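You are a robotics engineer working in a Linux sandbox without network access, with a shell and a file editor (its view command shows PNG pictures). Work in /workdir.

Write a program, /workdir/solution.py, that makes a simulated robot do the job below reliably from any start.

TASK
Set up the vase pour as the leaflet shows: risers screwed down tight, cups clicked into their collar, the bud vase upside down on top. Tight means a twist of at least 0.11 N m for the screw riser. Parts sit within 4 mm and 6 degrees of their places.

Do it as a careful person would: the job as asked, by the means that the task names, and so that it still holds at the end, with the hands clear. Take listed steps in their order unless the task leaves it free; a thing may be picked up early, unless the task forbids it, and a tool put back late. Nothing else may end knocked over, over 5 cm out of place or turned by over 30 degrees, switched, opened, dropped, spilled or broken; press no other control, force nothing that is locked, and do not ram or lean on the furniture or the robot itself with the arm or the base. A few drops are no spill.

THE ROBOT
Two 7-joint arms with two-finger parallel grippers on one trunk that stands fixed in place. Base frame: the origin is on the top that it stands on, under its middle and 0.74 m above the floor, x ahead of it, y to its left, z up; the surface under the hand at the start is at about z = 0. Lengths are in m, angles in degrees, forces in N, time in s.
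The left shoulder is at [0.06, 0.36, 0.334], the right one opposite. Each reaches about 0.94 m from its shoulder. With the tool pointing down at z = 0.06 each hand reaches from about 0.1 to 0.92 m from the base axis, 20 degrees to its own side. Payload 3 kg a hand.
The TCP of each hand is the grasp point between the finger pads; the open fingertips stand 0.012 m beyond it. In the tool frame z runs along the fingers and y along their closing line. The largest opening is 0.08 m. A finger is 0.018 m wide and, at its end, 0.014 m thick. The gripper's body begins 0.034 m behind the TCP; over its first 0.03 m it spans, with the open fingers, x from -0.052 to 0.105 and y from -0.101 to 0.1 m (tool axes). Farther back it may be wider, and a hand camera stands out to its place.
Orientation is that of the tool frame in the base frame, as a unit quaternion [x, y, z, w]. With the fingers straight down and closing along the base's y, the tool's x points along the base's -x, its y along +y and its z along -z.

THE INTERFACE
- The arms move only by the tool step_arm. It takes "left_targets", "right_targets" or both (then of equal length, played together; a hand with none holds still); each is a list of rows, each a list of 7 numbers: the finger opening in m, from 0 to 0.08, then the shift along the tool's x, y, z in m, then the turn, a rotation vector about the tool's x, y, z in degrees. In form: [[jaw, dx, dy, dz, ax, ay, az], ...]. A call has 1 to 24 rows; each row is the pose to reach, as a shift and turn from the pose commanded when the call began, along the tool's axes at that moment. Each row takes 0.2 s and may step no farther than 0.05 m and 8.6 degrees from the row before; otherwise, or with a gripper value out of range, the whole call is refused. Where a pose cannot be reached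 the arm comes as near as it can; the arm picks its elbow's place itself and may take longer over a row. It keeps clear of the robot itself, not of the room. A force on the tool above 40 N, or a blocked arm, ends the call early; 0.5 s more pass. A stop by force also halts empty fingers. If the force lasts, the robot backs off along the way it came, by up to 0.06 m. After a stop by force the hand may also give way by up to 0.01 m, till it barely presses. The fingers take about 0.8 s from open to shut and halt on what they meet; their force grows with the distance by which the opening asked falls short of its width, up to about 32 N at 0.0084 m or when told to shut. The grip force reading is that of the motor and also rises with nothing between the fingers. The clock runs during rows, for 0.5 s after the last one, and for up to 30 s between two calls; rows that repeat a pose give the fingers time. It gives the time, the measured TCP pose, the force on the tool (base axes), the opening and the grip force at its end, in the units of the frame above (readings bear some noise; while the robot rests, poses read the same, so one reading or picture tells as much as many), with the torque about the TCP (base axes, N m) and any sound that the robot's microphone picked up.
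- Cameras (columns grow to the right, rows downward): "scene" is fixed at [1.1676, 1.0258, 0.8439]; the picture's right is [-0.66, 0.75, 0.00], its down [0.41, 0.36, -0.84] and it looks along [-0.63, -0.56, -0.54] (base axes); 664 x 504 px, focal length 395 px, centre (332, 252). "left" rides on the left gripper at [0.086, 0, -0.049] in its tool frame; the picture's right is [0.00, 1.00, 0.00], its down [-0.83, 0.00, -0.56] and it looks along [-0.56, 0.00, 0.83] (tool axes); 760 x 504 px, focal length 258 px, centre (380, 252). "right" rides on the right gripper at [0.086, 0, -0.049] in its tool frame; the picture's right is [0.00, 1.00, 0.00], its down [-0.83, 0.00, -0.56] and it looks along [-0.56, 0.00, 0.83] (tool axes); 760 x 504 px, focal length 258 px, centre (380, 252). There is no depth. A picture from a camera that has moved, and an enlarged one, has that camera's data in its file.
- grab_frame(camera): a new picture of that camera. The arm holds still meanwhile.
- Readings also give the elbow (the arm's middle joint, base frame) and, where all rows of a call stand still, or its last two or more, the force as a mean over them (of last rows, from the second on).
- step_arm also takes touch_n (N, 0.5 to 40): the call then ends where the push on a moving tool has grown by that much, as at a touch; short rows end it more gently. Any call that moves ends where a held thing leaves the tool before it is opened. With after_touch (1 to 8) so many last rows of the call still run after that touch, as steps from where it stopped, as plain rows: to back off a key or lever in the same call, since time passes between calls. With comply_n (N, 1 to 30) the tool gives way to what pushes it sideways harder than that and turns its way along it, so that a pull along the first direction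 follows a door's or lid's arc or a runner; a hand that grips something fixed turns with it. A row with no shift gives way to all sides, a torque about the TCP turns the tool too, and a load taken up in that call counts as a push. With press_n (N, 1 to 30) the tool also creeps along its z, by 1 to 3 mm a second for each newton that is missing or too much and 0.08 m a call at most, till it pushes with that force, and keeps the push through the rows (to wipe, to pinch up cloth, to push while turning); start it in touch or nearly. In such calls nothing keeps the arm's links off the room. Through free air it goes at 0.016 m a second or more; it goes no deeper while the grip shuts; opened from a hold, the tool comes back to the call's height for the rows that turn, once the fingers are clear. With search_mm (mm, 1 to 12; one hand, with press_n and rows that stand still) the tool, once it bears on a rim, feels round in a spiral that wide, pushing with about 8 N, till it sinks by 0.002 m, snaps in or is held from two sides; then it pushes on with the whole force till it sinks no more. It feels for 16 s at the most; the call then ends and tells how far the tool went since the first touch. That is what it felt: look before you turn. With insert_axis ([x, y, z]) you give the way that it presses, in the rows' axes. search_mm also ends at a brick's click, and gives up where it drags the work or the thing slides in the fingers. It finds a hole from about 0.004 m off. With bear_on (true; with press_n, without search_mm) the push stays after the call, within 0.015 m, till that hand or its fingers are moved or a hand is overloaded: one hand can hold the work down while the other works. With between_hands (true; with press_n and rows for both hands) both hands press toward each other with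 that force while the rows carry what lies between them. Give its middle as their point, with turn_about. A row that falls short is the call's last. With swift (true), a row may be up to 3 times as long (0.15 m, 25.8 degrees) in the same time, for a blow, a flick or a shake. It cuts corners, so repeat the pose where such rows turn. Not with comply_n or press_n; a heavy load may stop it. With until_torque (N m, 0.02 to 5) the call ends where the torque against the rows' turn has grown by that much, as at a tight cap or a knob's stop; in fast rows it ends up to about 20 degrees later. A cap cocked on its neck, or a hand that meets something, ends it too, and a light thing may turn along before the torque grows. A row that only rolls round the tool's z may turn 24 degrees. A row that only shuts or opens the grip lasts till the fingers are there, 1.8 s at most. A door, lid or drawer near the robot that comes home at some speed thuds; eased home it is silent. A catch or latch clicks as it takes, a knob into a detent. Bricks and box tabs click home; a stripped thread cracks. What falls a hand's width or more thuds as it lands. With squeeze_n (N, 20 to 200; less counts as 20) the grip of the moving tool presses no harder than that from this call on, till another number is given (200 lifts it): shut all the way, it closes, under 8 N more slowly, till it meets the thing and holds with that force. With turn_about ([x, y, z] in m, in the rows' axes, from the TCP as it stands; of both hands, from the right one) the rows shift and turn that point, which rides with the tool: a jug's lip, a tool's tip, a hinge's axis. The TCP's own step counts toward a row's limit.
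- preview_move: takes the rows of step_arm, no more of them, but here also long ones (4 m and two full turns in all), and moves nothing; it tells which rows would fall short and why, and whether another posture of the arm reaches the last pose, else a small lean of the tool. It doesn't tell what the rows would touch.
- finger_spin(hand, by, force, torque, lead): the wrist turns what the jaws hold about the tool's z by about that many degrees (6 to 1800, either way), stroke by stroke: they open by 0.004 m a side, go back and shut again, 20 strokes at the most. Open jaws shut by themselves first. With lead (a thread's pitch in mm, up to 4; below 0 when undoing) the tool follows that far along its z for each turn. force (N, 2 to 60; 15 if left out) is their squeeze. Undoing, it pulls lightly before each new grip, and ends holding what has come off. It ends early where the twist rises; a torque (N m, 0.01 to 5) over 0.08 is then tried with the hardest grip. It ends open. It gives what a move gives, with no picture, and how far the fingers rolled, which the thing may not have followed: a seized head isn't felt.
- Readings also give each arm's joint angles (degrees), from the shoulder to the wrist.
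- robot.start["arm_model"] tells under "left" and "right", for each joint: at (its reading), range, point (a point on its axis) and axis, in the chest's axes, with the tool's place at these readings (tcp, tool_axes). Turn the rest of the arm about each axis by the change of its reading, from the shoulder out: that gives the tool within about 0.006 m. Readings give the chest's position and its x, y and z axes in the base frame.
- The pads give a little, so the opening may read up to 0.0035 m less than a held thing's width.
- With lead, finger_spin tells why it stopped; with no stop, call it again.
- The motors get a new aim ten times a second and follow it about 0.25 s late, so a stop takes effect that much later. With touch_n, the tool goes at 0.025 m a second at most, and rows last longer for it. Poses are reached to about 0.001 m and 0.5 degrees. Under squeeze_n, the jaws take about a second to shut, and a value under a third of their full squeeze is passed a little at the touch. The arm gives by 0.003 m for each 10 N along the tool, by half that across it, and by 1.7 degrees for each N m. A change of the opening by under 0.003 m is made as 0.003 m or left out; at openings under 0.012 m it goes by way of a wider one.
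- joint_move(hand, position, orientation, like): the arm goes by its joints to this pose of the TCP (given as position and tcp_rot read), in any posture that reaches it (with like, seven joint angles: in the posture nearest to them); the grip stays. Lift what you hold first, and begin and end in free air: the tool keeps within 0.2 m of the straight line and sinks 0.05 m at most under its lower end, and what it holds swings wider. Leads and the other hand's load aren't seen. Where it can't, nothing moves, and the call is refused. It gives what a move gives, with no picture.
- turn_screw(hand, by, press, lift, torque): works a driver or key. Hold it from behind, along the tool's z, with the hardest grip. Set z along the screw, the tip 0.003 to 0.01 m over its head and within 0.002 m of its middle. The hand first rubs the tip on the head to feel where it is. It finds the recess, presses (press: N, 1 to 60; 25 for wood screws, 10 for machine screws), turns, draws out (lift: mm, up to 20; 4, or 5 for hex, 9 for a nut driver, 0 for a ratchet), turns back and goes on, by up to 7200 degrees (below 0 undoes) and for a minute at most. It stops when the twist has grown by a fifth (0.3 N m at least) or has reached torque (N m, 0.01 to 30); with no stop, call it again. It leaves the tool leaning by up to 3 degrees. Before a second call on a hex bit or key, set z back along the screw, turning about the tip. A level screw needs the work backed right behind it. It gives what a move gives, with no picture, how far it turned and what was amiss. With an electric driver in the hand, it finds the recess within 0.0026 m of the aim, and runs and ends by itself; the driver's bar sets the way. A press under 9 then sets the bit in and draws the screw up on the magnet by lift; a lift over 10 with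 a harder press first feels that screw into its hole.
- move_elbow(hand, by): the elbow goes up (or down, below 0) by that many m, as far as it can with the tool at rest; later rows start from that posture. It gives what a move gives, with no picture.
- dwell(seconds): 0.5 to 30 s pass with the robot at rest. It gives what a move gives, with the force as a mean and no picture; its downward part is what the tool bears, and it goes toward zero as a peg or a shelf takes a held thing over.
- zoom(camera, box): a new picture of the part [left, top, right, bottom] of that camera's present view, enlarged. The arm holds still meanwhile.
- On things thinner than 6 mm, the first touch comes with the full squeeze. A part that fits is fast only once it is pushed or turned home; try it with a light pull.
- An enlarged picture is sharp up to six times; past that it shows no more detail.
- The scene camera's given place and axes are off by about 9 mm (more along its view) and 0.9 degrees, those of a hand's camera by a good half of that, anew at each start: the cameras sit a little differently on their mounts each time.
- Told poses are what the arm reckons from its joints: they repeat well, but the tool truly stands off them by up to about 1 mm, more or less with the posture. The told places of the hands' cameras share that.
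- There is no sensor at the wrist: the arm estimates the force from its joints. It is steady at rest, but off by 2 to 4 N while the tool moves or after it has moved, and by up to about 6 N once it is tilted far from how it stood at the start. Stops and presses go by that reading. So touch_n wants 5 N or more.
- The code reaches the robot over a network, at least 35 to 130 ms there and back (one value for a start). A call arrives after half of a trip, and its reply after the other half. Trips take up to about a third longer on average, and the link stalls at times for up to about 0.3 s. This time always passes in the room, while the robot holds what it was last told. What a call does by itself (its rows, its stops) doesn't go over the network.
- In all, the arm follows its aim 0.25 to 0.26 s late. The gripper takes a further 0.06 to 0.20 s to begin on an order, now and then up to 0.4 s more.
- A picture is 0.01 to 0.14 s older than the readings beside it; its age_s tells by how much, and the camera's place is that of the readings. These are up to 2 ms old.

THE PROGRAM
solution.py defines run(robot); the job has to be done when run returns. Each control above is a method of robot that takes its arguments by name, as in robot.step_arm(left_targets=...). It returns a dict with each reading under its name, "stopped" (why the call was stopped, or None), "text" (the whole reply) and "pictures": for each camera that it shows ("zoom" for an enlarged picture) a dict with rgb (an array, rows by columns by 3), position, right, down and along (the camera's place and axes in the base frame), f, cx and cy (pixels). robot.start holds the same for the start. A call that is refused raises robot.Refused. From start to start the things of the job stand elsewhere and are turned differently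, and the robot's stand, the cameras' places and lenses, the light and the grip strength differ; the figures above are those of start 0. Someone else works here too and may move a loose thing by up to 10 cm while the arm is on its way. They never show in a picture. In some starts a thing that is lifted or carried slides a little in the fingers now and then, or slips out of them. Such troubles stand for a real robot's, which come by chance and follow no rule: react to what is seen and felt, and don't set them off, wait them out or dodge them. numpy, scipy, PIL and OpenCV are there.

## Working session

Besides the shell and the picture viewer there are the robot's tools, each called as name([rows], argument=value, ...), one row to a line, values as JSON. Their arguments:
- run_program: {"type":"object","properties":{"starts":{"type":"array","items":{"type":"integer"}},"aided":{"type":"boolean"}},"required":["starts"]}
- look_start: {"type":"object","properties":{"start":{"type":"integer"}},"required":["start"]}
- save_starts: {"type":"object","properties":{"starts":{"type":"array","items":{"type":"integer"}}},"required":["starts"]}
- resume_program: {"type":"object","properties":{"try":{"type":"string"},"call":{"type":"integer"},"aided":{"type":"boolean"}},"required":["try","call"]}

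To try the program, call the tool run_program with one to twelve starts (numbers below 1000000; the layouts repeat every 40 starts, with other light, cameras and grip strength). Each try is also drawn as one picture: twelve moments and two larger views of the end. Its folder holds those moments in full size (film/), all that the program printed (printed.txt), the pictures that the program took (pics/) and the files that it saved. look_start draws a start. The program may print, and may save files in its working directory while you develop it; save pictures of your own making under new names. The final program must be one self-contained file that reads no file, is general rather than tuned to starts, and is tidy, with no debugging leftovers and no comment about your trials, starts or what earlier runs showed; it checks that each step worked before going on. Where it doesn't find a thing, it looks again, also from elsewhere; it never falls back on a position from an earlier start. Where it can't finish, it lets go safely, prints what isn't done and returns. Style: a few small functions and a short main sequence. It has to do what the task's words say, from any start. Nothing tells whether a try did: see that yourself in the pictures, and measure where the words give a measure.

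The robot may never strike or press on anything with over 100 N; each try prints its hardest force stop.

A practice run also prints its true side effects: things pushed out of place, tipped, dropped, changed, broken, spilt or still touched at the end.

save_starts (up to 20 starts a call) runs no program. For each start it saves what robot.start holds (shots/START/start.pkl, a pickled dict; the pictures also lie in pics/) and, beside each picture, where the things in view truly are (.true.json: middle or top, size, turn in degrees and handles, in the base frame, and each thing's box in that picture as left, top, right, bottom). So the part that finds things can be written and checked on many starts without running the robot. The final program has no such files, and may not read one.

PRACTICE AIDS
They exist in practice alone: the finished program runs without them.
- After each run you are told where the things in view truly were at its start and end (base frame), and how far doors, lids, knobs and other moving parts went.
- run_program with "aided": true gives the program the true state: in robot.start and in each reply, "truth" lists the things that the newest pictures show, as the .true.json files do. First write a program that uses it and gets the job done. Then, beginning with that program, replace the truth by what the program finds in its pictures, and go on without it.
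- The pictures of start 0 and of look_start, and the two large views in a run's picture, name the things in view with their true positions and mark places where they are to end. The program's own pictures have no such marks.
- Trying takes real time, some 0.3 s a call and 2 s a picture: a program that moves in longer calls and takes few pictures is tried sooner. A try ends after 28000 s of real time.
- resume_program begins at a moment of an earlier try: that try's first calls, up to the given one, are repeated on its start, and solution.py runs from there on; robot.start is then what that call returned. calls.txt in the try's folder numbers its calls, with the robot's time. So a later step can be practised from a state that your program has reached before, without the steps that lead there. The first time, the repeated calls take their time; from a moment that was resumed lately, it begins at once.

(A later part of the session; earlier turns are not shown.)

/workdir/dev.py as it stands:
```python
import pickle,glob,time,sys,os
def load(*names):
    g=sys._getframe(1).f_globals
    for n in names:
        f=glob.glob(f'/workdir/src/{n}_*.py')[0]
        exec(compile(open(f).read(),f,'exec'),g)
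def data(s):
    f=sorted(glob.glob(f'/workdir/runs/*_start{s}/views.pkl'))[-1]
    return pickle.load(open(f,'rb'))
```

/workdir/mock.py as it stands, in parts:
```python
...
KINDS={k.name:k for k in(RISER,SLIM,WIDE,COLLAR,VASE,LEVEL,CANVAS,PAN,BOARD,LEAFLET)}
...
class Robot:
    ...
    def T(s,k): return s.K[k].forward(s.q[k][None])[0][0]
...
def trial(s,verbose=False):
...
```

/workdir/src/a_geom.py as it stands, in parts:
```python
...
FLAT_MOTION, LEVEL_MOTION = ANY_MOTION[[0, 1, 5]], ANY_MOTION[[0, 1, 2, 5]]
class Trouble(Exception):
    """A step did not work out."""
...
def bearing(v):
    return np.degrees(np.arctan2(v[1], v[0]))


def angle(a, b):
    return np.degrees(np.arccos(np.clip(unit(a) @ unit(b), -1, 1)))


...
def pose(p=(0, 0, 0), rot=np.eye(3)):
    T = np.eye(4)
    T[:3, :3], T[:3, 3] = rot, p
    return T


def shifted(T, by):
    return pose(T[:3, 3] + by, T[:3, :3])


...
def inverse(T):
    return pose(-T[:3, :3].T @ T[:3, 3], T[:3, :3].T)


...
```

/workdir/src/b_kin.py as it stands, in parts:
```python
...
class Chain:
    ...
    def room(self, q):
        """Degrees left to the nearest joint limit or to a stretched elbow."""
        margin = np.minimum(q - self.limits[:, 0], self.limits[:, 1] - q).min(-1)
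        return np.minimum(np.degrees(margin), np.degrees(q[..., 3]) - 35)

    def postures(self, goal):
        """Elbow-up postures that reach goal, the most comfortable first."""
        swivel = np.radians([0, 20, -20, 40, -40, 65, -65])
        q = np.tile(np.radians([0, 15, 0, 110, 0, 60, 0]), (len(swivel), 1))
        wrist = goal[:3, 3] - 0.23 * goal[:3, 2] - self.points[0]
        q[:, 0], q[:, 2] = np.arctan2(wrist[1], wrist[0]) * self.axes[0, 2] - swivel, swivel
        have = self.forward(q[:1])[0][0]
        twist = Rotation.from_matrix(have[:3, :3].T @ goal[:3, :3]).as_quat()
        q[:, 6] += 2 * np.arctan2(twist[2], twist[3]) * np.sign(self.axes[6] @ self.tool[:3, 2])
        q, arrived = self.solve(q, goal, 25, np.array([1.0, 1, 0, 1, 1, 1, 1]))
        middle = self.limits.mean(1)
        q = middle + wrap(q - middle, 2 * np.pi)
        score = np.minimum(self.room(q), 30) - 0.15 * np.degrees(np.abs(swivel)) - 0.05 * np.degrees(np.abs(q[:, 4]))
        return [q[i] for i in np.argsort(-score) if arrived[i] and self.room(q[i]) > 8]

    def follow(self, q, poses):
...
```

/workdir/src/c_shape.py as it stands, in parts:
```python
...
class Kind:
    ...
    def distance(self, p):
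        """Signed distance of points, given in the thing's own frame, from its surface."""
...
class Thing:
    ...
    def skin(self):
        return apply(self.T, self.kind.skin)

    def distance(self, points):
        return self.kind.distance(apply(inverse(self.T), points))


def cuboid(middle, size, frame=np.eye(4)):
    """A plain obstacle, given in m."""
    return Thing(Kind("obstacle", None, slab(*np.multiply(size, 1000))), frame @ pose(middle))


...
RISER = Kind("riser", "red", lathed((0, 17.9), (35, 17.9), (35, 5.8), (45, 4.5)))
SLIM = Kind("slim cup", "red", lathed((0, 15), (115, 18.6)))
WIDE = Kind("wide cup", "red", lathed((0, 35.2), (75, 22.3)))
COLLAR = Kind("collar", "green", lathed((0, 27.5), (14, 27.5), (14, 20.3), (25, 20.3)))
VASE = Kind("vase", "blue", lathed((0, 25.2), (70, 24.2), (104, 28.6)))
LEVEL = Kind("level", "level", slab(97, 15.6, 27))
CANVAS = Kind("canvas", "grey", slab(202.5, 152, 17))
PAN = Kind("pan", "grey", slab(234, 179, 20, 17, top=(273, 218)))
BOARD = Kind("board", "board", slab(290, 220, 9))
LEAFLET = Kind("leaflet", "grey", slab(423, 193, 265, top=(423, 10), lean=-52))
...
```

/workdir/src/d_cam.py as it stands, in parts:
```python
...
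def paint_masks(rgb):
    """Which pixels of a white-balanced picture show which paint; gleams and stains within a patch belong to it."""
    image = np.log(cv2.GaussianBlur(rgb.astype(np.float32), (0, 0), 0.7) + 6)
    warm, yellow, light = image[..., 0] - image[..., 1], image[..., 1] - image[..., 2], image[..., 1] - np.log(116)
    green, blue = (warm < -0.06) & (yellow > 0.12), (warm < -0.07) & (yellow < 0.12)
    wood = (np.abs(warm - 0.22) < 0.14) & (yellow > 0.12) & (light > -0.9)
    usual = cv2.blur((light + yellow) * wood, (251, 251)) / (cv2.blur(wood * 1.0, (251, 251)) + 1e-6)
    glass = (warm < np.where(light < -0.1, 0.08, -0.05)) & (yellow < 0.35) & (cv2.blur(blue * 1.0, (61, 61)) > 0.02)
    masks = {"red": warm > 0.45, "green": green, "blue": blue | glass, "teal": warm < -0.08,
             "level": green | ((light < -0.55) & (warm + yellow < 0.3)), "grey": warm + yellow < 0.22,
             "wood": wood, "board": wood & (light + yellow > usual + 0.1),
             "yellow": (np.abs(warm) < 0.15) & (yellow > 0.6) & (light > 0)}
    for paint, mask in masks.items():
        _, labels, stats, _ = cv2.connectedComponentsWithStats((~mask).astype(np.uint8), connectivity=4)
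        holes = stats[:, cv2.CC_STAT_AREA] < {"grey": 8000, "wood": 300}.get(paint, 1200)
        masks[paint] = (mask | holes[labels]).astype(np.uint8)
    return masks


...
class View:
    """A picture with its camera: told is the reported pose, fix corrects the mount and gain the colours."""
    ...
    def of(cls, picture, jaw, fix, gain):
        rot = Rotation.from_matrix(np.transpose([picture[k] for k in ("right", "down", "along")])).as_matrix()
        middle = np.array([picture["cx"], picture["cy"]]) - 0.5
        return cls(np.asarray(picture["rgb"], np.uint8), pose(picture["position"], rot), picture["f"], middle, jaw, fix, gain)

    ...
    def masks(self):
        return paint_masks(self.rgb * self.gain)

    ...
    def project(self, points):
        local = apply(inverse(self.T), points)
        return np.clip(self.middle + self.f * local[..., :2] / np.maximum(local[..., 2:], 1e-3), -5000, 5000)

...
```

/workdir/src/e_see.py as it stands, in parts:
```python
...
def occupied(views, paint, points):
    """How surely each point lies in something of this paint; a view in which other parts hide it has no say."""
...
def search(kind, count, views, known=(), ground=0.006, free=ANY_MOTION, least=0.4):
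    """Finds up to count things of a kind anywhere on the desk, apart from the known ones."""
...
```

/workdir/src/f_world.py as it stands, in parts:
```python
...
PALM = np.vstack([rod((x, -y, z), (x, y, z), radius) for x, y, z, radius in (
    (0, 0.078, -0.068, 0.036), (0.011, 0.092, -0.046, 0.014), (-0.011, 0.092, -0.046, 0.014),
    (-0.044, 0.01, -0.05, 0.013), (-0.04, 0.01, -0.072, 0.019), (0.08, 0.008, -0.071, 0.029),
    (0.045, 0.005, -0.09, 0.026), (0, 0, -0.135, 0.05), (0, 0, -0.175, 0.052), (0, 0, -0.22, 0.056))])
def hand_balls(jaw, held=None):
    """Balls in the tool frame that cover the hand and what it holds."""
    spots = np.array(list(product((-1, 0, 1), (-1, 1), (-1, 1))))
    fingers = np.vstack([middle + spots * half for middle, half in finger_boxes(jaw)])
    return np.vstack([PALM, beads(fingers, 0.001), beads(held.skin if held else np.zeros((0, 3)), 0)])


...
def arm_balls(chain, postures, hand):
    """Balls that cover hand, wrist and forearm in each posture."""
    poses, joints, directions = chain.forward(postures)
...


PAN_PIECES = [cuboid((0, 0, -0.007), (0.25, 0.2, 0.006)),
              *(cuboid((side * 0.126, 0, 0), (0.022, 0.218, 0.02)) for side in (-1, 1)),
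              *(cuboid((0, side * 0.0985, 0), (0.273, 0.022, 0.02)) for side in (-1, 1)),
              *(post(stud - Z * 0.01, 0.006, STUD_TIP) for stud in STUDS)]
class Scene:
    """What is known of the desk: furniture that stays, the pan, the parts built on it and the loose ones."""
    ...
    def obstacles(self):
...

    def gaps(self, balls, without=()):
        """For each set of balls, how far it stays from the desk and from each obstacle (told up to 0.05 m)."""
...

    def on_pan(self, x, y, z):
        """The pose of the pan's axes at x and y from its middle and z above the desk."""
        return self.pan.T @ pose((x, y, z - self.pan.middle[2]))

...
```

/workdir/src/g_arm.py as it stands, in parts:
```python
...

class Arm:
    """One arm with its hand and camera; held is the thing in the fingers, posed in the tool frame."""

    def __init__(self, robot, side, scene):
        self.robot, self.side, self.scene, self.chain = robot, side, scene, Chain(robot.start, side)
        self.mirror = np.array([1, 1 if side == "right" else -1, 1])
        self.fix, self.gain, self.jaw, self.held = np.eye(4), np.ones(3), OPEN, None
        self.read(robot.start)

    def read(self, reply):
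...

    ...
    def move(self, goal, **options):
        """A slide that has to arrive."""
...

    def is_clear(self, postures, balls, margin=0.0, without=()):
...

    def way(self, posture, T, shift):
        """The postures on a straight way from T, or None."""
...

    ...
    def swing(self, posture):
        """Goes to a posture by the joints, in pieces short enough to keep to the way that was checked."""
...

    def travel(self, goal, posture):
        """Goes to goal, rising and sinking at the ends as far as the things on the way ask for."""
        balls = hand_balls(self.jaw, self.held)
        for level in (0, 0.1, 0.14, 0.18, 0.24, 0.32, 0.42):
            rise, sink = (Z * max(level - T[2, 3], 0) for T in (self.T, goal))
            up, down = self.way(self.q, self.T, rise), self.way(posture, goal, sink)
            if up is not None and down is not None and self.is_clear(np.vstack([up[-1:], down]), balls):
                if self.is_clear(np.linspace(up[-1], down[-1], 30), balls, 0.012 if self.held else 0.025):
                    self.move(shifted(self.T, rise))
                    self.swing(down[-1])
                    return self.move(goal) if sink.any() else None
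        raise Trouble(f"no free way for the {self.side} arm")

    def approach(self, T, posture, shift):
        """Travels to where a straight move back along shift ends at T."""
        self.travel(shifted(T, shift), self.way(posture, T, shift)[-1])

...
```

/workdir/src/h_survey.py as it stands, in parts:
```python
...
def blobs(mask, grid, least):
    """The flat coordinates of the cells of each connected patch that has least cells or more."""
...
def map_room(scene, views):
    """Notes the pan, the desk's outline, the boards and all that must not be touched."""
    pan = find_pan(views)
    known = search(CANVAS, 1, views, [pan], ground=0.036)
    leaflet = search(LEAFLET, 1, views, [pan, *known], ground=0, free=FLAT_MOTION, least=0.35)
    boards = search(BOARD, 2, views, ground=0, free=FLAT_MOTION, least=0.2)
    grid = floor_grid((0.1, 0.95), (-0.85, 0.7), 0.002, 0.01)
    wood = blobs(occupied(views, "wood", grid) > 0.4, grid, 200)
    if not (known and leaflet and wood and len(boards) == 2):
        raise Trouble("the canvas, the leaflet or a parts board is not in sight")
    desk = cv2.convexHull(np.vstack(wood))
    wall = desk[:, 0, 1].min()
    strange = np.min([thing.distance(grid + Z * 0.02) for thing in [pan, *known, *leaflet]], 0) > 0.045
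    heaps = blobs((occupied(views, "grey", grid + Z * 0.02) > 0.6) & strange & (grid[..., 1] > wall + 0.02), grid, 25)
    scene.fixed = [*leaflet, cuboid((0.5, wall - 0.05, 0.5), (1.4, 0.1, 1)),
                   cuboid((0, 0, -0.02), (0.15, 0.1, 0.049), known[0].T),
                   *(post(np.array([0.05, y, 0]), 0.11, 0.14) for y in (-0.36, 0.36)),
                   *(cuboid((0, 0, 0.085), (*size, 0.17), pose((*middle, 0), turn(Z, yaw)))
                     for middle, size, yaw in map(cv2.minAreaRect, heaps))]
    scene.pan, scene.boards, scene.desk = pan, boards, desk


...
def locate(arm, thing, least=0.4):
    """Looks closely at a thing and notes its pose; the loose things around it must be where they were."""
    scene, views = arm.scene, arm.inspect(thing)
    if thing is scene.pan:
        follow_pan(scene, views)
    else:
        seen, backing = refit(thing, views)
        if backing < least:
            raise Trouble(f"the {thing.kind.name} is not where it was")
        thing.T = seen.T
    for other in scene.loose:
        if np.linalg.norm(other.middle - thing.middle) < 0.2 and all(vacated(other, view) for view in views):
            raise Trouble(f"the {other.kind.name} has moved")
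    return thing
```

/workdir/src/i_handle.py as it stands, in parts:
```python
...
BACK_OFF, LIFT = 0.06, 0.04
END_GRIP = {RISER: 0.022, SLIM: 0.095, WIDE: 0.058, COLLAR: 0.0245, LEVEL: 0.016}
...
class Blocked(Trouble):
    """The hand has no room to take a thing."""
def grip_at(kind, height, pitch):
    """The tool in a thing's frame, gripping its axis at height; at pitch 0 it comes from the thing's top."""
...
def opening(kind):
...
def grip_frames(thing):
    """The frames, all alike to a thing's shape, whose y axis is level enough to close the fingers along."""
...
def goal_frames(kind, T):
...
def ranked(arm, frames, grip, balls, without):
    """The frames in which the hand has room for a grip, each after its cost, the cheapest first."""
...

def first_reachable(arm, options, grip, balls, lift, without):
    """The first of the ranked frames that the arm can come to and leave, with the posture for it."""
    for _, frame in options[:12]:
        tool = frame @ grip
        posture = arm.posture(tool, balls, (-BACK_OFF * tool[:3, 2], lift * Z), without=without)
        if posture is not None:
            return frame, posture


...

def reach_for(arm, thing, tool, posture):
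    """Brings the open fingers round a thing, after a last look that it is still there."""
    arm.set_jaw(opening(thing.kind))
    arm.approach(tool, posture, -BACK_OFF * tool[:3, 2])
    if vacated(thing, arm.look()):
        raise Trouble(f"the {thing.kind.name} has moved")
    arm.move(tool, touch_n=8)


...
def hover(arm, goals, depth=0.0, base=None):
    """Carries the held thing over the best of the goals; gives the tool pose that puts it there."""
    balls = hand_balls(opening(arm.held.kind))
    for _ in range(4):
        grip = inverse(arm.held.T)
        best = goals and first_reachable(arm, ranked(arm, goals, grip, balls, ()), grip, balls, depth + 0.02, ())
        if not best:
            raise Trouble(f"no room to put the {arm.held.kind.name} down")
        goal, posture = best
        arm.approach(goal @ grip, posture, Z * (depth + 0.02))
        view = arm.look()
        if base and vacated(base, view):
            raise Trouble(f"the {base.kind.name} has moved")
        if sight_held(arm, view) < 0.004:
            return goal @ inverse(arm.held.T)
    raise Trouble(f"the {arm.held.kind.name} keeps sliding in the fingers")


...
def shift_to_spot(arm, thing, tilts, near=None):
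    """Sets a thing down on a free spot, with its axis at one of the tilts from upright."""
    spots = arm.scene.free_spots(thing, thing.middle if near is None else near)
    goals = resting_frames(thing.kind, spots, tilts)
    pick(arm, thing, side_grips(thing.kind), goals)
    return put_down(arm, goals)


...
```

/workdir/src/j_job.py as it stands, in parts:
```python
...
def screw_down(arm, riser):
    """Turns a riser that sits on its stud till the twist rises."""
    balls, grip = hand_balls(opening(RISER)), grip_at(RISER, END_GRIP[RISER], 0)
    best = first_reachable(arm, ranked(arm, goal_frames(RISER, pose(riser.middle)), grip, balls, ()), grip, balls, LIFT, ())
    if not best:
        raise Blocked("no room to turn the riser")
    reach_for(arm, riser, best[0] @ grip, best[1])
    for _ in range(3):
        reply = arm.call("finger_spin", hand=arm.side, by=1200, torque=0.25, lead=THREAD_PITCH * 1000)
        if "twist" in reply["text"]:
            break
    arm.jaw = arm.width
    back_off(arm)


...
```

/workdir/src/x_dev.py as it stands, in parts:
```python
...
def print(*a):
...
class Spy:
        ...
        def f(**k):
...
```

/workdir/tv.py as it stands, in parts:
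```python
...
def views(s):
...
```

```bash
cd /workdir; cat > t7.py <<'E'
exec(open('mock.py').read().split("if __name__")[0])
def scene_of(fn):
    st=pickle.load(open(fn,'rb')); sc=Scene(); sc.pan,sc.desk=Thing(PAN,st['pan']),st['desk']
    for k in ('fixed','boards','built','loose'): setattr(sc,k,[Thing(KINDS[n],T) if n in KINDS else cuboid((0,0,0),2*h,T) for n,T,h in st[k]])
    return sc
def travel_dbg(self,goal,posture):
    try: return travel0(self,goal,posture)
    except Trouble:
        balls = hand_balls(self.jaw, self.held); names=['desk']+[t.kind.name for t in self.scene.obstacles()]
        print('from',np.round(np.degrees(self.q)),'to',np.round(np.degrees(posture)))
        for level in (0, 0.1, 0.14, 0.18, 0.24, 0.32, 0.42):
            rise, sink = (Z * max(level - T[2, 3], 0) for T in (self.T, goal))
            up, down = self.way(self.q, self.T, rise), self.way(posture, goal, sink)
            if up is None or down is None: print(level,'up' if up is None else 'down'); continue
            for P in (down,np.linspace(up[-1], down[-1], 30)):
                g=self.scene.gaps(arm_balls(self.chain,P,balls)); i,j=np.unravel_index(g.argmin(),g.shape); print(level,i,j,names[j],round(g.min(),3),end=' ; ')
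            print()
        raise SystemExit
travel0=Arm.travel; Arm.travel=travel_dbg
s=int(sys.argv[1])
def get_scene(s):
    sc=scene_of(glob.glob(f'runs/015_start{s}/state_0*')[0]); return sc
trial(s,True)
E
python3 t7.py 14; python3 t7.py 0
```

```text
   pick right riser [ 0.534 -0.313  0.026] tilt 92 tool tilt 25 cam z -0.42 pitch 67 t 0.4
   pick right riser [ 0.54  -0.325  0.03 ] tilt 0 tool tilt 0 cam z -0.00 pitch 0 t 0.1
   pick right riser [ 0.628 -0.438  0.026] tilt 86 tool tilt 18 cam z -0.31 pitch 67 t 0.8
   pick right riser [ 0.555 -0.52   0.021] tilt 0 tool tilt 0 cam z 0.00 pitch 0 t 0.1
   pick right riser [ 0.631 -0.298  0.026] tilt 88 tool tilt 43 cam z 0.68 pitch 45 t 0.4
   pick right riser [ 0.585 -0.265  0.03 ] tilt 0 tool tilt 0 cam z -0.00 pitch 0 t 0.1
   pick right riser [ 0.625 -0.368  0.027] tilt 86 tool tilt 48 cam z 0.75 pitch 38 t 0.7
   pick right riser [ 0.63  -0.37   0.029] tilt 0 tool tilt 0 cam z -0.00 pitch 0 t 0.1
14 sim 947 s, calls 180, pics 52, cpu 6 built 4
   pick right riser [ 0.679 -0.376  0.027] tilt 90 tool tilt 38 cam z 0.62 pitch 53 t 0.3
from [ -2.  35.   5. 113. 121.   8.  46.] to [ 65.  83. -67. 124. 126.  38. -47.]
0 0 6 obstacle 0.01 ; 0 15 0 desk -0.125 ; 
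0.1 2 6 obstacle 0.009 ; 0.1 15 0 desk -0.101 ; 
0.14 2 6 obstacle 0.009 ; 0.14 15 0 desk -0.081 ; 
0.18 1 6 obstacle 0.009 ; 0.18 15 0 desk -0.056 ; 
0.24 1 6 obstacle 0.009 ; 0.24 16 6 obstacle -0.014 ; 
0.32 up
0.42 up
```

```bash
cd /workdir; cat > pv.py <<'E'
# helpers: views from a run's saved pictures
from dev import *
load('a','b','c','d','e','f','g','h','i')
import json
from PIL import Image
exec('def draw'+open('tv.py').read().split('def draw')[1])
KINDS={k.name:k for k in(RISER,SLIM,WIDE,COLLAR,VASE,LEVEL,CANVAS,PAN,BOARD,LEAFLET)}
def state(d): return pickle.load(open(sorted(glob.glob(d+'/state_*'),key=lambda f:int(f.split('call')[-1][:-4]))[0],'rb'))
def pics(d): return sorted((f for f in glob.glob(d+'/pics/*_*.png') if 'scene' not in f and '/000_' not in f),key=lambda f:int(f.split('/')[-1].split('_')[0]))
def view(f,st,jaw=0.08):
    j=json.load(open(f[:-4]+'.json')); j=j.get('camera',j) if isinstance(j.get('camera'),dict) else j
    j['rgb']=np.array(Image.open(f).convert('RGB')); return View.of(j,jaw,*st['cam'][1 if 'left' in f else 0])
E
cat runs/015_start0/pics/000_left.json | head -c 600; python3 - <<'E'
exec(open('pv.py').read())
d='runs/015_start0'; st=state(d); P=pics(d); print([p.split('/')[-1] for p in P[:28]])
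E
```

```text
{"position": [0.4801, 0.1579, 0.3617], "right": [-0.0015, 1.0, 0.0006], "down": [0.8269, 0.001, 0.5625], "along": [0.5625, 0.0014, -0.8269], "f": 258.5, "cx": 380.0, "cy": 252.0, "age_s": 0.036}['004_right.png', '007_right.png', '010_right.png', '012_right.png', '014_right.png', '017_right.png', '019_right.png', '022_right.png', '024_right.png', '028_left.png', '032_left.png', '034_left.png', '037_left.png', '039_left.png', '041_left.png', '044_left.png', '046_left.png', '048_left.png', '052_right.png', '054_right.png', '057_right.png', '059_right.png', '063_left.png', '065_left.png', '068_left.png', '070_left.png', '074_right.png', '076_right.png']
```

```bash
cd /workdir; head -12 runs/015_start0/calls.txt | tr '\n' ';'; python3 - <<'E'
exec(open('pv.py').read())
d='runs/015_start0'; st=state(d); P=pics(d)
rows=[]
for fs in (P[14:18],P[22:26]):
    row=[]
    for f in fs:
        v=view(f,st); u=v.project(np.array([0.377,0.509,0.027]))
        def crop(im): return cv2.resize(cv2.getRectSubPix(im,(130,130),(float(u[0]),float(u[1]))),None,fx=1.45,fy=1.45,interpolation=cv2.INTER_NEAREST)
        row+=[crop(v.rgb),crop(v.masks['blue']*255)[...,None].repeat(3,2)]
    rows.append(np.hstack(row))
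Image.fromarray(np.vstack(rows)).save('m2.png')
E
```

```text
1 1.7 s joint_move;2 5.6 s joint_move;3 5.7 s grab_frame;4 7.5 s joint_move;5 9.5 s joint_move;6 9.6 s grab_frame;7 12.1 s joint_move;8 12.1 s grab_frame;9 14.8 s joint_move;10 14.8 s grab_frame;11 16.2 s joint_move;12 16.3 s grab_frame;
```

View /workdir/m2.png

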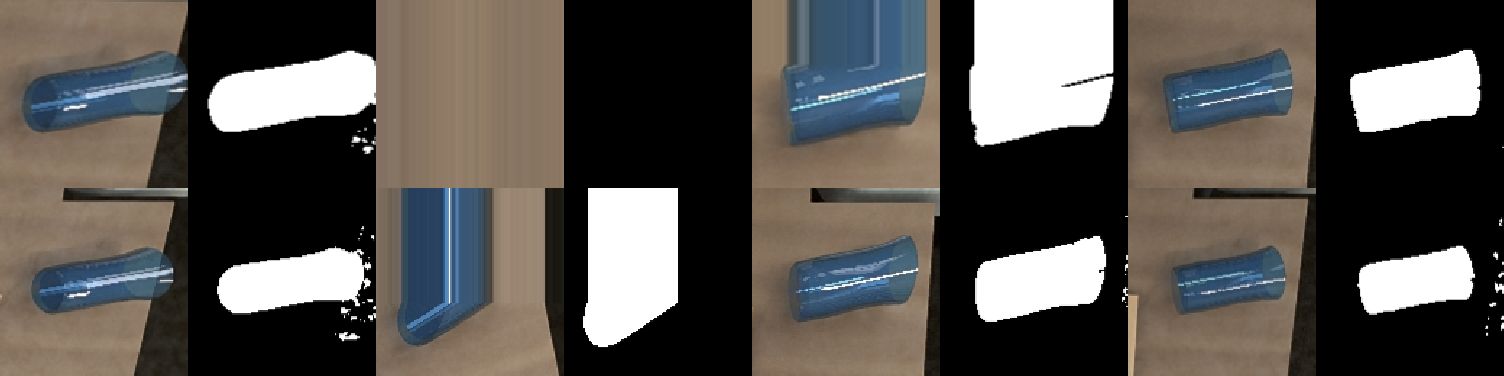

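```bash
cd /workdir; cat > ed.py <<'E'
def sub(fn,*pairs):
    import glob
    f=glob.glob(f'/workdir/src/{fn}_*.py')[0]; s=open(f).read()
    for a,b in zip(pairs[::2],pairs[1::2]):
        assert s.count(a)==1,(fn,s.count(a),a[:60])
        s=s.replace(a,b)
    open(f,'w').write(s)
def cut(fn,start,end,new):
    import glob
    f=glob.glob(f'/workdir/src/{fn}_*.py')[0]; s=open(f).read()
    assert s.count(start)==1,(fn,s.count(start),start)
    a=s.index(start); b=s.index(end,a+1) if end else len(s)
    open(f,'w').write(s[:a]+new+s[b:])
E
python3 - <<'E'
from ed import *
sub('d',"& (yellow < 0.35) & (cv2.blur(blue * 1.0, (61, 61)) > 0.02)","& (yellow < 0.35) & (light > -1.1)\n    glass &= cv2.blur(blue * 1.0, (61, 61)) > 0.02")
sub('b','''        score = np.minimum(self.room(q), 30) - 0.15 * np.degrees(np.abs(swivel)) - 0.05 * np.degrees(np.abs(q[:, 4]))
        return [q[i] for i in np.argsort(-score) if arrived[i] and self.room(q[i]) > 8]
''','''        return [q[i] for i in np.argsort(self.strain(q)) if arrived[i] and self.room(q[i]) > 8]
''','''    def postures(self, goal):''','''    def strain(self, q):
        """A cost for a swung-out elbow, a twisted forearm and joints near their limits."""
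        return (q[..., 2] / 1.2) ** 2 + (q[..., 4] / 2) ** 2 + np.maximum(1 - self.room(q) / 25, 0)

    def postures(self, goal):''')
cut('g','    def travel(self','    def approach','''    def can_swing(self, stops, balls):
        """Whether the arm keeps a safe gap, less only near the ends, when it swings through the postures in stops."""
        postures = np.vstack([np.linspace(a, b, 4 + int(np.abs(a - b).max() / 0.07)) for a, b in zip(stops, stops[1:])])
        balls = arm_balls(self.chain, postures, balls)
        gaps, tips = self.scene.gaps(balls), balls[:, len(PALM), :3]
        need = [0.8 * gaps[end] + 0.15 * np.linalg.norm(tips - tips[end], axis=1)[:, None] for end in (0, -1)]
        return gaps.min() > 0 and np.all(gaps >= np.minimum(np.minimum(*need), 0.03)) and self.chain.room(postures).min() > 2

    def travel(self, goal, posture):
        """Goes to goal, rising and sinking at the ends and bending its way as far as the things between ask for."""
        balls, ends = hand_balls(self.jaw, self.held), []
        for level in (0, 0.11, 0.16, 0.23, 0.33):
            rise, sink = (Z * max(level - T[2, 3], 0) for T in (self.T, goal))
            up, down = self.way(self.q, self.T, rise), self.way(posture, goal, sink)
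            if up is not None and down is not None and self.is_clear(down, balls):
                ends.append((rise, sink, up[-1], down[-1]))
        for detour, (rise, sink, first, last) in product(DETOURS, ends):
            stops = [first, (first + last) / 2 + detour, last] if detour.any() else [first, last]
            if self.can_swing(stops, balls):
                self.move(shifted(self.T, rise))
                for stop in stops[1:]:
                    self.swing(stop)
                return self.move(goal) if sink.any() else None
        raise Trouble(f"no free way for the {self.side} arm")

''')
sub('g','''class Arm:
''','''DETOURS = [np.radians([turn_in, -lift, 0, bend, 0, wrist, 0]) for lift, bend, wrist, turn_in in sorted(
    product((0, 12, 25, 45), (0, 20, -20), (0, 35), (0, 15, -15)), key=np.linalg.norm)]


class Arm:
''')
cut('i','def first_reachable','def reach_for','''def best_reachable(arm, options, grip, balls, lift, without):
    """Cost, frame and posture of the best of the ranked frames that the arm can come to and leave."""
    best = np.inf, None, None
    for cost, frame in options[:16]:
        if cost + 0.4 < best[0]:
            tool = frame @ grip
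            posture = arm.posture(tool, balls, (-BACK_OFF * tool[:3, 2], lift * Z), without=without)
            if posture is not None and cost + arm.chain.strain(posture) < best[0]:
                best = cost + arm.chain.strain(posture), frame, posture
    return best


def plan_pick(arm, thing, grips, goals, depth):
    """The grip, frame and posture with which the arm best takes a thing to bring it to one of the goals."""
    balls, frames, plans, best = hand_balls(opening(thing.kind)), grip_frames(thing), [], (np.inf,)
    for grip, cost in grips if frames and goals else ():
        picks = ranked(arm, frames, grip, balls, ())
        puts = picks and ranked(arm, goals, grip, balls, [thing])
        if puts:
            plans.append((cost + picks[0][0] + puts[0][0], cost, grip, picks, puts))
    for bound, cost, grip, picks, puts in sorted(plans, key=lambda plan: plan[0])[:20]:
        if bound + 0.6 < best[0]:
            pick_cost, frame, posture = best_reachable(arm, picks, grip, balls, LIFT, [thing])
            if pick_cost < np.inf:
                cost += pick_cost + best_reachable(arm, puts, grip, balls, depth + 0.02, [thing])[0]
                best = (cost, grip, frame, posture) if cost < best[0] else best
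    if best[0] == np.inf:
        raise Blocked(f"no room to take the {thing.kind.name}")
    return best[1:]


def plan_put(arm, kind, grip, goals, depth):
    """The goal and posture at which the arm best holds a thing with a grip."""
    balls = hand_balls(opening(kind))
    cost, goal, posture = best_reachable(arm, goals and ranked(arm, goals, grip, balls, ()), grip, balls, depth + 0.02, ())
    if cost == np.inf:
        raise Blocked(f"no room for the hand at the {kind.name}'s place")
    return goal, posture


''')
cut('i','    balls = hand_balls(opening(arm.held.kind))\n    for _','        arm.approach(goal','''    for _ in range(4):
        grip = inverse(arm.held.T)
        goal, posture = plan_put(arm, arm.held.kind, grip, goals, depth)
''')
cut('j','    balls, grip = hand_balls','    for _ in range(3)','''    grip = grip_at(RISER, END_GRIP[RISER], 0)
    frame, posture = plan_put(arm, RISER, grip, goal_frames(RISER, pose(riser.middle)), 0.0)
    reach_for(arm, riser, frame @ grip, posture)
''')
cut('h','    wall = desk[:, 0, 1].min()','    scene.fixed =','''    (_, wall), (front, left) = desk[:, 0].min(0), desk[:, 0].max(0)
    strange = np.min([thing.distance(grid + Z * 0.02) for thing in [pan, *known, *leaflet]], 0) > 0.045
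    strange &= (grid[..., 0] < front - 0.02) & (grid[..., 1] > wall + 0.02) & (grid[..., 1] < left - 0.2)
    cloth = occupied(views, "grey", grid + Z * 0.02) - occupied(views, "blue", grid + Z * 0.02) > 0.6
    heaps = blobs(cloth & strange, grid, 60)
''')
sub('h',"        thing.T = seen.T\n","        thing.T = scene.grounded(seen)\n")
sub('f','''    def on_pan(self''','''    def grounded(self, thing):
        """A thing's pose, moved up or down by the little it takes to touch what it rests on."""
        floors = [other for other in self.obstacles() if other.kind in (BOARD, CANVAS, PAN_PIECES[0].kind)]
        gap = min([thing.skin[:, 2].min(), *(other.distance(thing.skin).min() for other in floors if other.kind is not thing.kind)])
        return shifted(thing.T, -Z * gap) if abs(gap) < 0.004 else thing.T

    def on_pan(self''')
sub('i',"thing.middle if near is None else near","(2 * thing.middle + arm.scene.pan.middle) / 3 if near is None else near")
E
rm -f cache/scene*; (python3 mock.py 0 1 2 3 4 5 6 7 8 > o1.txt 2>&1 &  python3 mock.py 9 10 11 12 13 14 15 16 > o2.txt 2>&1; wait); cat o1.txt o2.txt | cut -c1-200
```

```text
Trying again: no place to see the riser from
Trying again: no place to see the riser from
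Trying again: no place to see the riser from
Trying again: no place to see the riser from
Trying again: no place to see the riser from
Trying again: no place to see the riser from
Not done (it failed too often): screw a riser down; screw a riser down; screw a riser down; screw a riser down
0 sim 4 s, calls 2, pics 0, cpu 2 built 0
1 map_room the canvas, the leaflet or a parts board is not in sight -> all views
1 from truth bud vase [0.334, 0.379, 0.061] 0
1 sim 863 s, calls 128, pics 44, cpu 5 built 4
2 from truth cup collar [0.535, -0.243, 0.022] 0
Trying again: no place to see the riser from
Trying again: no place to see the riser from
Trying again: no place to see the riser from
Trying again: no place to see the riser from
Trying again: no room for the hand at the riser's place
Trying again: no room for the hand at the riser's place
Not done (it failed too often): screw a riser down
2 sim 1419 s, calls 169, pics 49, cpu 7 built 3
3 from truth bud vase [0.332, 0.343, 0.028] 88
Trying again: no room to take the riser
Trying again: no room to take the riser
Trying again: no room to take the riser
Trying again: no room to take the riser
Trying again: no room to take the riser
Trying again: no room to take the riser
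Not done (it failed too often): screw a riser down
3 sim 727 s, calls 142, pics 51, cpu 8 built 3
Traceback (most recent call last):
  File "/workdir/mock.py", line 88, in <module>
    try: trial(int(s),'-v' in sys.argv)
         ~~~~~^^^^^^^^^^^^^^^^^^^^^^^^^
  File "/workdir/mock.py", line 85, in trial
    t=time.time(); G['run'](R); print(s,'sim %.0f s, calls %d, pics %d, cpu %.0f'%(R.t,R.n,R.pics,time.time()-t),'built',len(R.scene.built),flush=True)
                   ~~~~~~~~^^^
  File "/workdir/src/j_job.py", line 101, in run
    arm.park()
    ~~~~~~~~^^
  File "/workdir/src/g_arm.py", line 113, in park
    self.travel(rest, self.posture(rest, PALM))
    ~~~~~~~~~~~^^^^^^^^^^^^^^^^^^^^^^^^^^^^^^^^
  File "/workdir/src/g_arm.py", line 93, in travel
    up, down = self.way(self.q, self.T, rise), self.way(posture, goal, sink)
                                               ~~~~~~~~^^^^^^^^^^^^^^^^^^^^^
  File "/workdir/src/g_arm.py", line 61, in way
    return self.chain.follow(posture, [T, *line(T, shifted(T, shift), 0.015, 7)])
           ~~~~~~~~~~~~~~~~~^^^^^^^^^^^^^^^^^^^^^^^^^^^^^^^^^^^^^^^^^^^^^^^^^^^^^
  File "/workdir/src/b_kin.py", line 68, in follow
    ahead, arrived = self.solve(q[None], T, 6)
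                                ~^^^^^^
TypeError: 'NoneType' object is not subscriptable
4 from truth slim cup [0.539, -0.164, 0.026] 89
Trying again: no room to take the riser
Trying again: no room to take the riser
Trying again: no room to take the riser
Trying again: no room to take the riser
Trying again: no room to take the riser
Trying again: no room to take the riser
Not done (it failed too often): screw a riser down
5 map_room the canvas, the leaflet or a parts board is not in sight -> all views
5 from truth wide cup [0.329, 0.37, 0.038] 0
5 sim 924 s, calls 169, pics 52, cpu 9 built 4
6 from truth cup collar [0.566, -0.417, 0.022] 0
Trying again: no room to take the riser
Trying again: no room to take the riser
Trying again: no room to take the riser
Trying again: no room to take the riser
Trying again: no room to take the riser
Trying again: no room to take the riser
Not done (it failed too often): screw a riser down
6 sim 718 s, calls 137, pics 51, cpu 15 built 3
7 from truth cup collar [0.502, -0.295, 0.022] 0
Trying again: no place to see the riser from
Trying again: no place to see the riser from
Trying again: no place to see the riser from
Trying again: no place to see the riser from
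Trying again: no place to see the riser from
Trying again: no place to see the riser from
Not done (it failed too often): screw a riser down; screw a riser down; screw a riser down; screw a riser down
7 sim 4 s, calls 2, pics 0, cpu 2 built 0
8 from truth cup collar [0.497, -0.249, 0.022] 0
Trying again: no place to see the riser from
Trying again: no place to see the riser from
Trying again: no place to see the riser from
Trying again: no place to see the riser from
Trying again: no place to see the riser from
Trying again: no place to see the riser from
Not done (it failed too often): screw a riser down; screw a riser down; screw a riser down; screw a riser down
8 sim 4 s, calls 2, pics 0, cpu 2 built 0
Trying again: no place to see the pan from
Trying again: no place to see the pan from
Trying again: no place to see the pan from
Trying again: no place to see the pan from
Trying again: no place to see the pan from
Trying again: no place to see the pan from
Not done (it failed too often): screw a riser down; screw a riser down; screw a riser down; screw a riser down
9 sim 33 s, calls 15, pics 12, cpu 2 built 0
10 map_room the canvas, the leaflet or a parts board is not in sight -> all views
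10 from truth cup collar [0.484, -0.342, 0.022] 0
10 from truth slim cup [0.463, -0.175, 0.026] 79
10 sim 930 s, calls 172, pics 52, cpu 9 built 4
Trying again: no room to take the riser
Trying again: no room to take the riser
Trying again: no room to take the riser
Trying again: no room to take the riser
Trying again: no room to take the riser
Trying again: no room to take the riser
Not done (it failed too often): screw a riser down
11 sim 707 s, calls 132, pics 51, cpu 7 built 3
Trying again: no room to take the riser
Trying again: no room to take the riser
Trying again: no room to take the riser
Trying again: no room to take the riser
Trying again: no room to take the riser
Trying again: no room to take the riser
Not done (it failed too often): screw a riser down; screw a riser down
12 sim 493 s, calls 98, pics 38, cpu 7 built 2
13 map_room the canvas, the leaflet or a parts board is not in sight -> all views
13 from truth cup collar [0.469, -0.345, 0.022] 0
13 sim 924 s, calls 167, pics 52, cpu 8 built 4
14 sim 927 s, calls 171, pics 52, cpu 8 built 4
15 from truth cup collar [0.541, -0.364, 0.022] 0
Trying again: no room to take the riser
Trying again: no room to take the riser
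Trying again: no room to take the riser
Trying again: no room to take the riser
Trying again: no room to take the riser
Trying again: no room to take the riser
Not done (it failed too often): screw a riser down; screw a riser down; screw a riser down
15 sim 263 s, calls 58, pics 25, cpu 4 built 1
Trying again: no place to see the riser from
Trying again: no place to see the riser from
Trying again: no place to see the riser from
Trying again: no place to see the riser from
Trying again: no place to see the riser from
Trying again: no place to see the riser from
Not done (it failed too often): screw a riser down; screw a riser down; screw a riser down; screw a riser down
16 sim 4 s, calls 2, pics 0, cpu 1 built 0
```

```bash
cd /workdir; cat > t8.py <<'E'
exec(open('mock.py').read().split("if __name__")[0])
from PIL import Image
ims=[]
for s in map(int,sys.argv[1:]):
    sc=get_scene(s); im=np.full((330,500,3),255,np.uint8)
    def px(p): return np.int32(np.c_[(0.72-p[:,1])*350,(0.92-p[:,0])*350])
    cv2.polylines(im,[px(sc.desk[:,0])],True,(150,100,50),1)
    for t in [*sc.fixed,*sc.boards,sc.pan,*sc.loose]:
        cv2.polylines(im,[cv2.convexHull(px(t.skin))],True,{'red':(255,0,0),'green':(0,200,0),'blue':(0,0,255),'level':(0,100,0)}.get(t.kind.paint,(0,0,0)),1)
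    cv2.putText(im,str(s),(5,20),0,0.7,(0,0,0)); ims.append(im)
while len(ims)%3: ims.append(ims[0]*0)
Image.fromarray(np.vstack([np.hstack(ims[i:i+3]) for i in range(0,len(ims),3)])).save('m.png')
E
python3 t8.py 0 3 6 7 11 12 13 15 16
```

```text
(no output)
```

View /workdir/m.png

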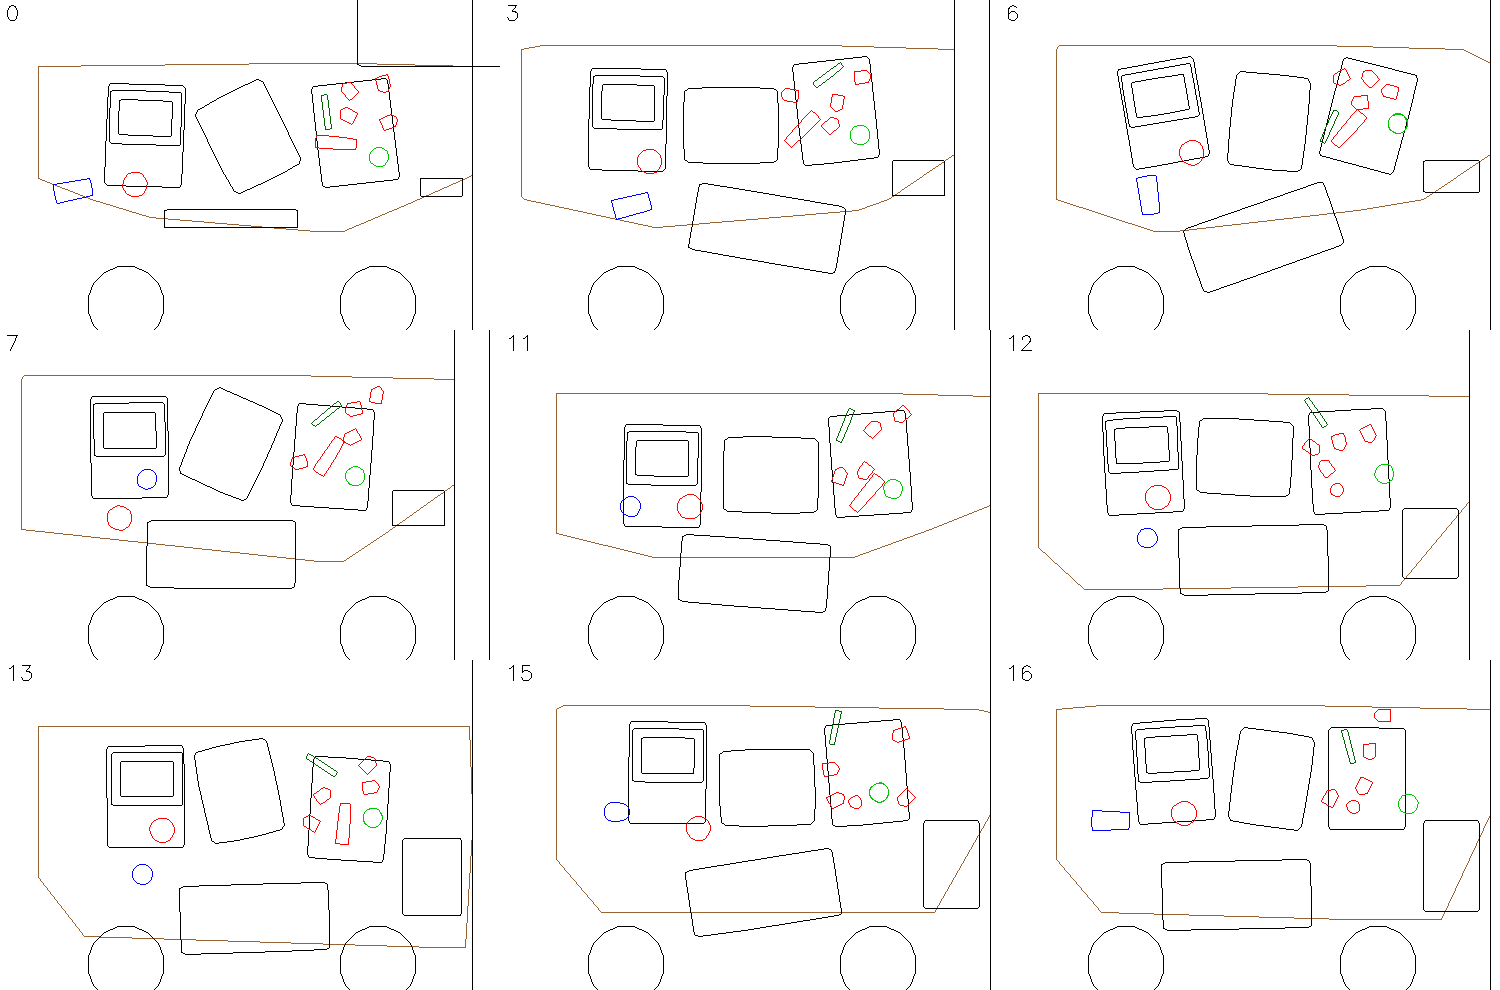

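```bash
cd /workdir; cat > t9.py <<'E'
exec(open('tv.py').read())
from PIL import Image
bf=best_fit
def best_fit(kind,starts,*a):
    r=bf(kind,starts,*a); print('  ',kind.name,len(starts),np.round(r[0].middle,3),'tilt %.0f yaw %.0f'%(angle(r[0].axis,Z),bearing(r[0].T[:3,0])),'%.2f'%r[1]); return r
for s in (13,15):
    V,truth=views(s)
    R=[v for v in V if v.side=='right' and v.tag=='sur']; L=[v for v in V if v.side=='left' and v.tag=='sur']
    print([t['centre'] for t in truth if t['name'] in('cup collar','leaflet')])
    search(COLLAR,1,R); search(COLLAR,1,L)
    if s==13: search(LEAFLET,1,R+L,ground=0,free=FLAT_MOTION,least=0.35); Image.fromarray(np.vstack([np.hstack([v.rgb[::2,::2],v.masks['grey'][::2,::2,None].repeat(3,2)*255,v.masks['green'][::2,::2,None].repeat(3,2)*255]) for v in (R[0],R[3],L[0])])).save('m.png')
E
python3 t9.py
```

```text
[[0.469, -0.345, 0.022], [0.183, -0.008, 0.133]]
   collar 10 [ 0.469 -0.345  0.011] tilt 174 yaw -1 0.88
   collar 10 [ 0.468 -0.344  0.025] tilt 77 yaw 96 0.65
   leaflet 10 [0.572 0.15  0.132] tilt 0 yaw -78 0.13
   leaflet 10 [0.577 0.212 0.132] tilt 0 yaw -85 0.07
   leaflet 9 [ 0.349 -0.622  0.132] tilt 0 yaw -46 0.15
   leaflet 10 [ 0.201 -0.009  0.132] tilt 0 yaw -82 0.24
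   leaflet 10 [ 0.309 -0.578  0.132] tilt 0 yaw -43 0.13
   leaflet 10 [0.538 0.109 0.132] tilt 0 yaw -109 0.06
   leaflet 10 [ 0.516 -0.009  0.132] tilt 0 yaw -76 0.07
[[0.541, -0.364, 0.022], [0.254, -0.033, 0.133]]
   collar 10 [ 0.541 -0.363  0.011] tilt 176 yaw 6 0.81
   collar 10 [ 0.705 -0.223  0.035] tilt 126 yaw 72 0.39
   collar 9 [ 0.541 -0.357  0.028] tilt 126 yaw -151 0.54
```

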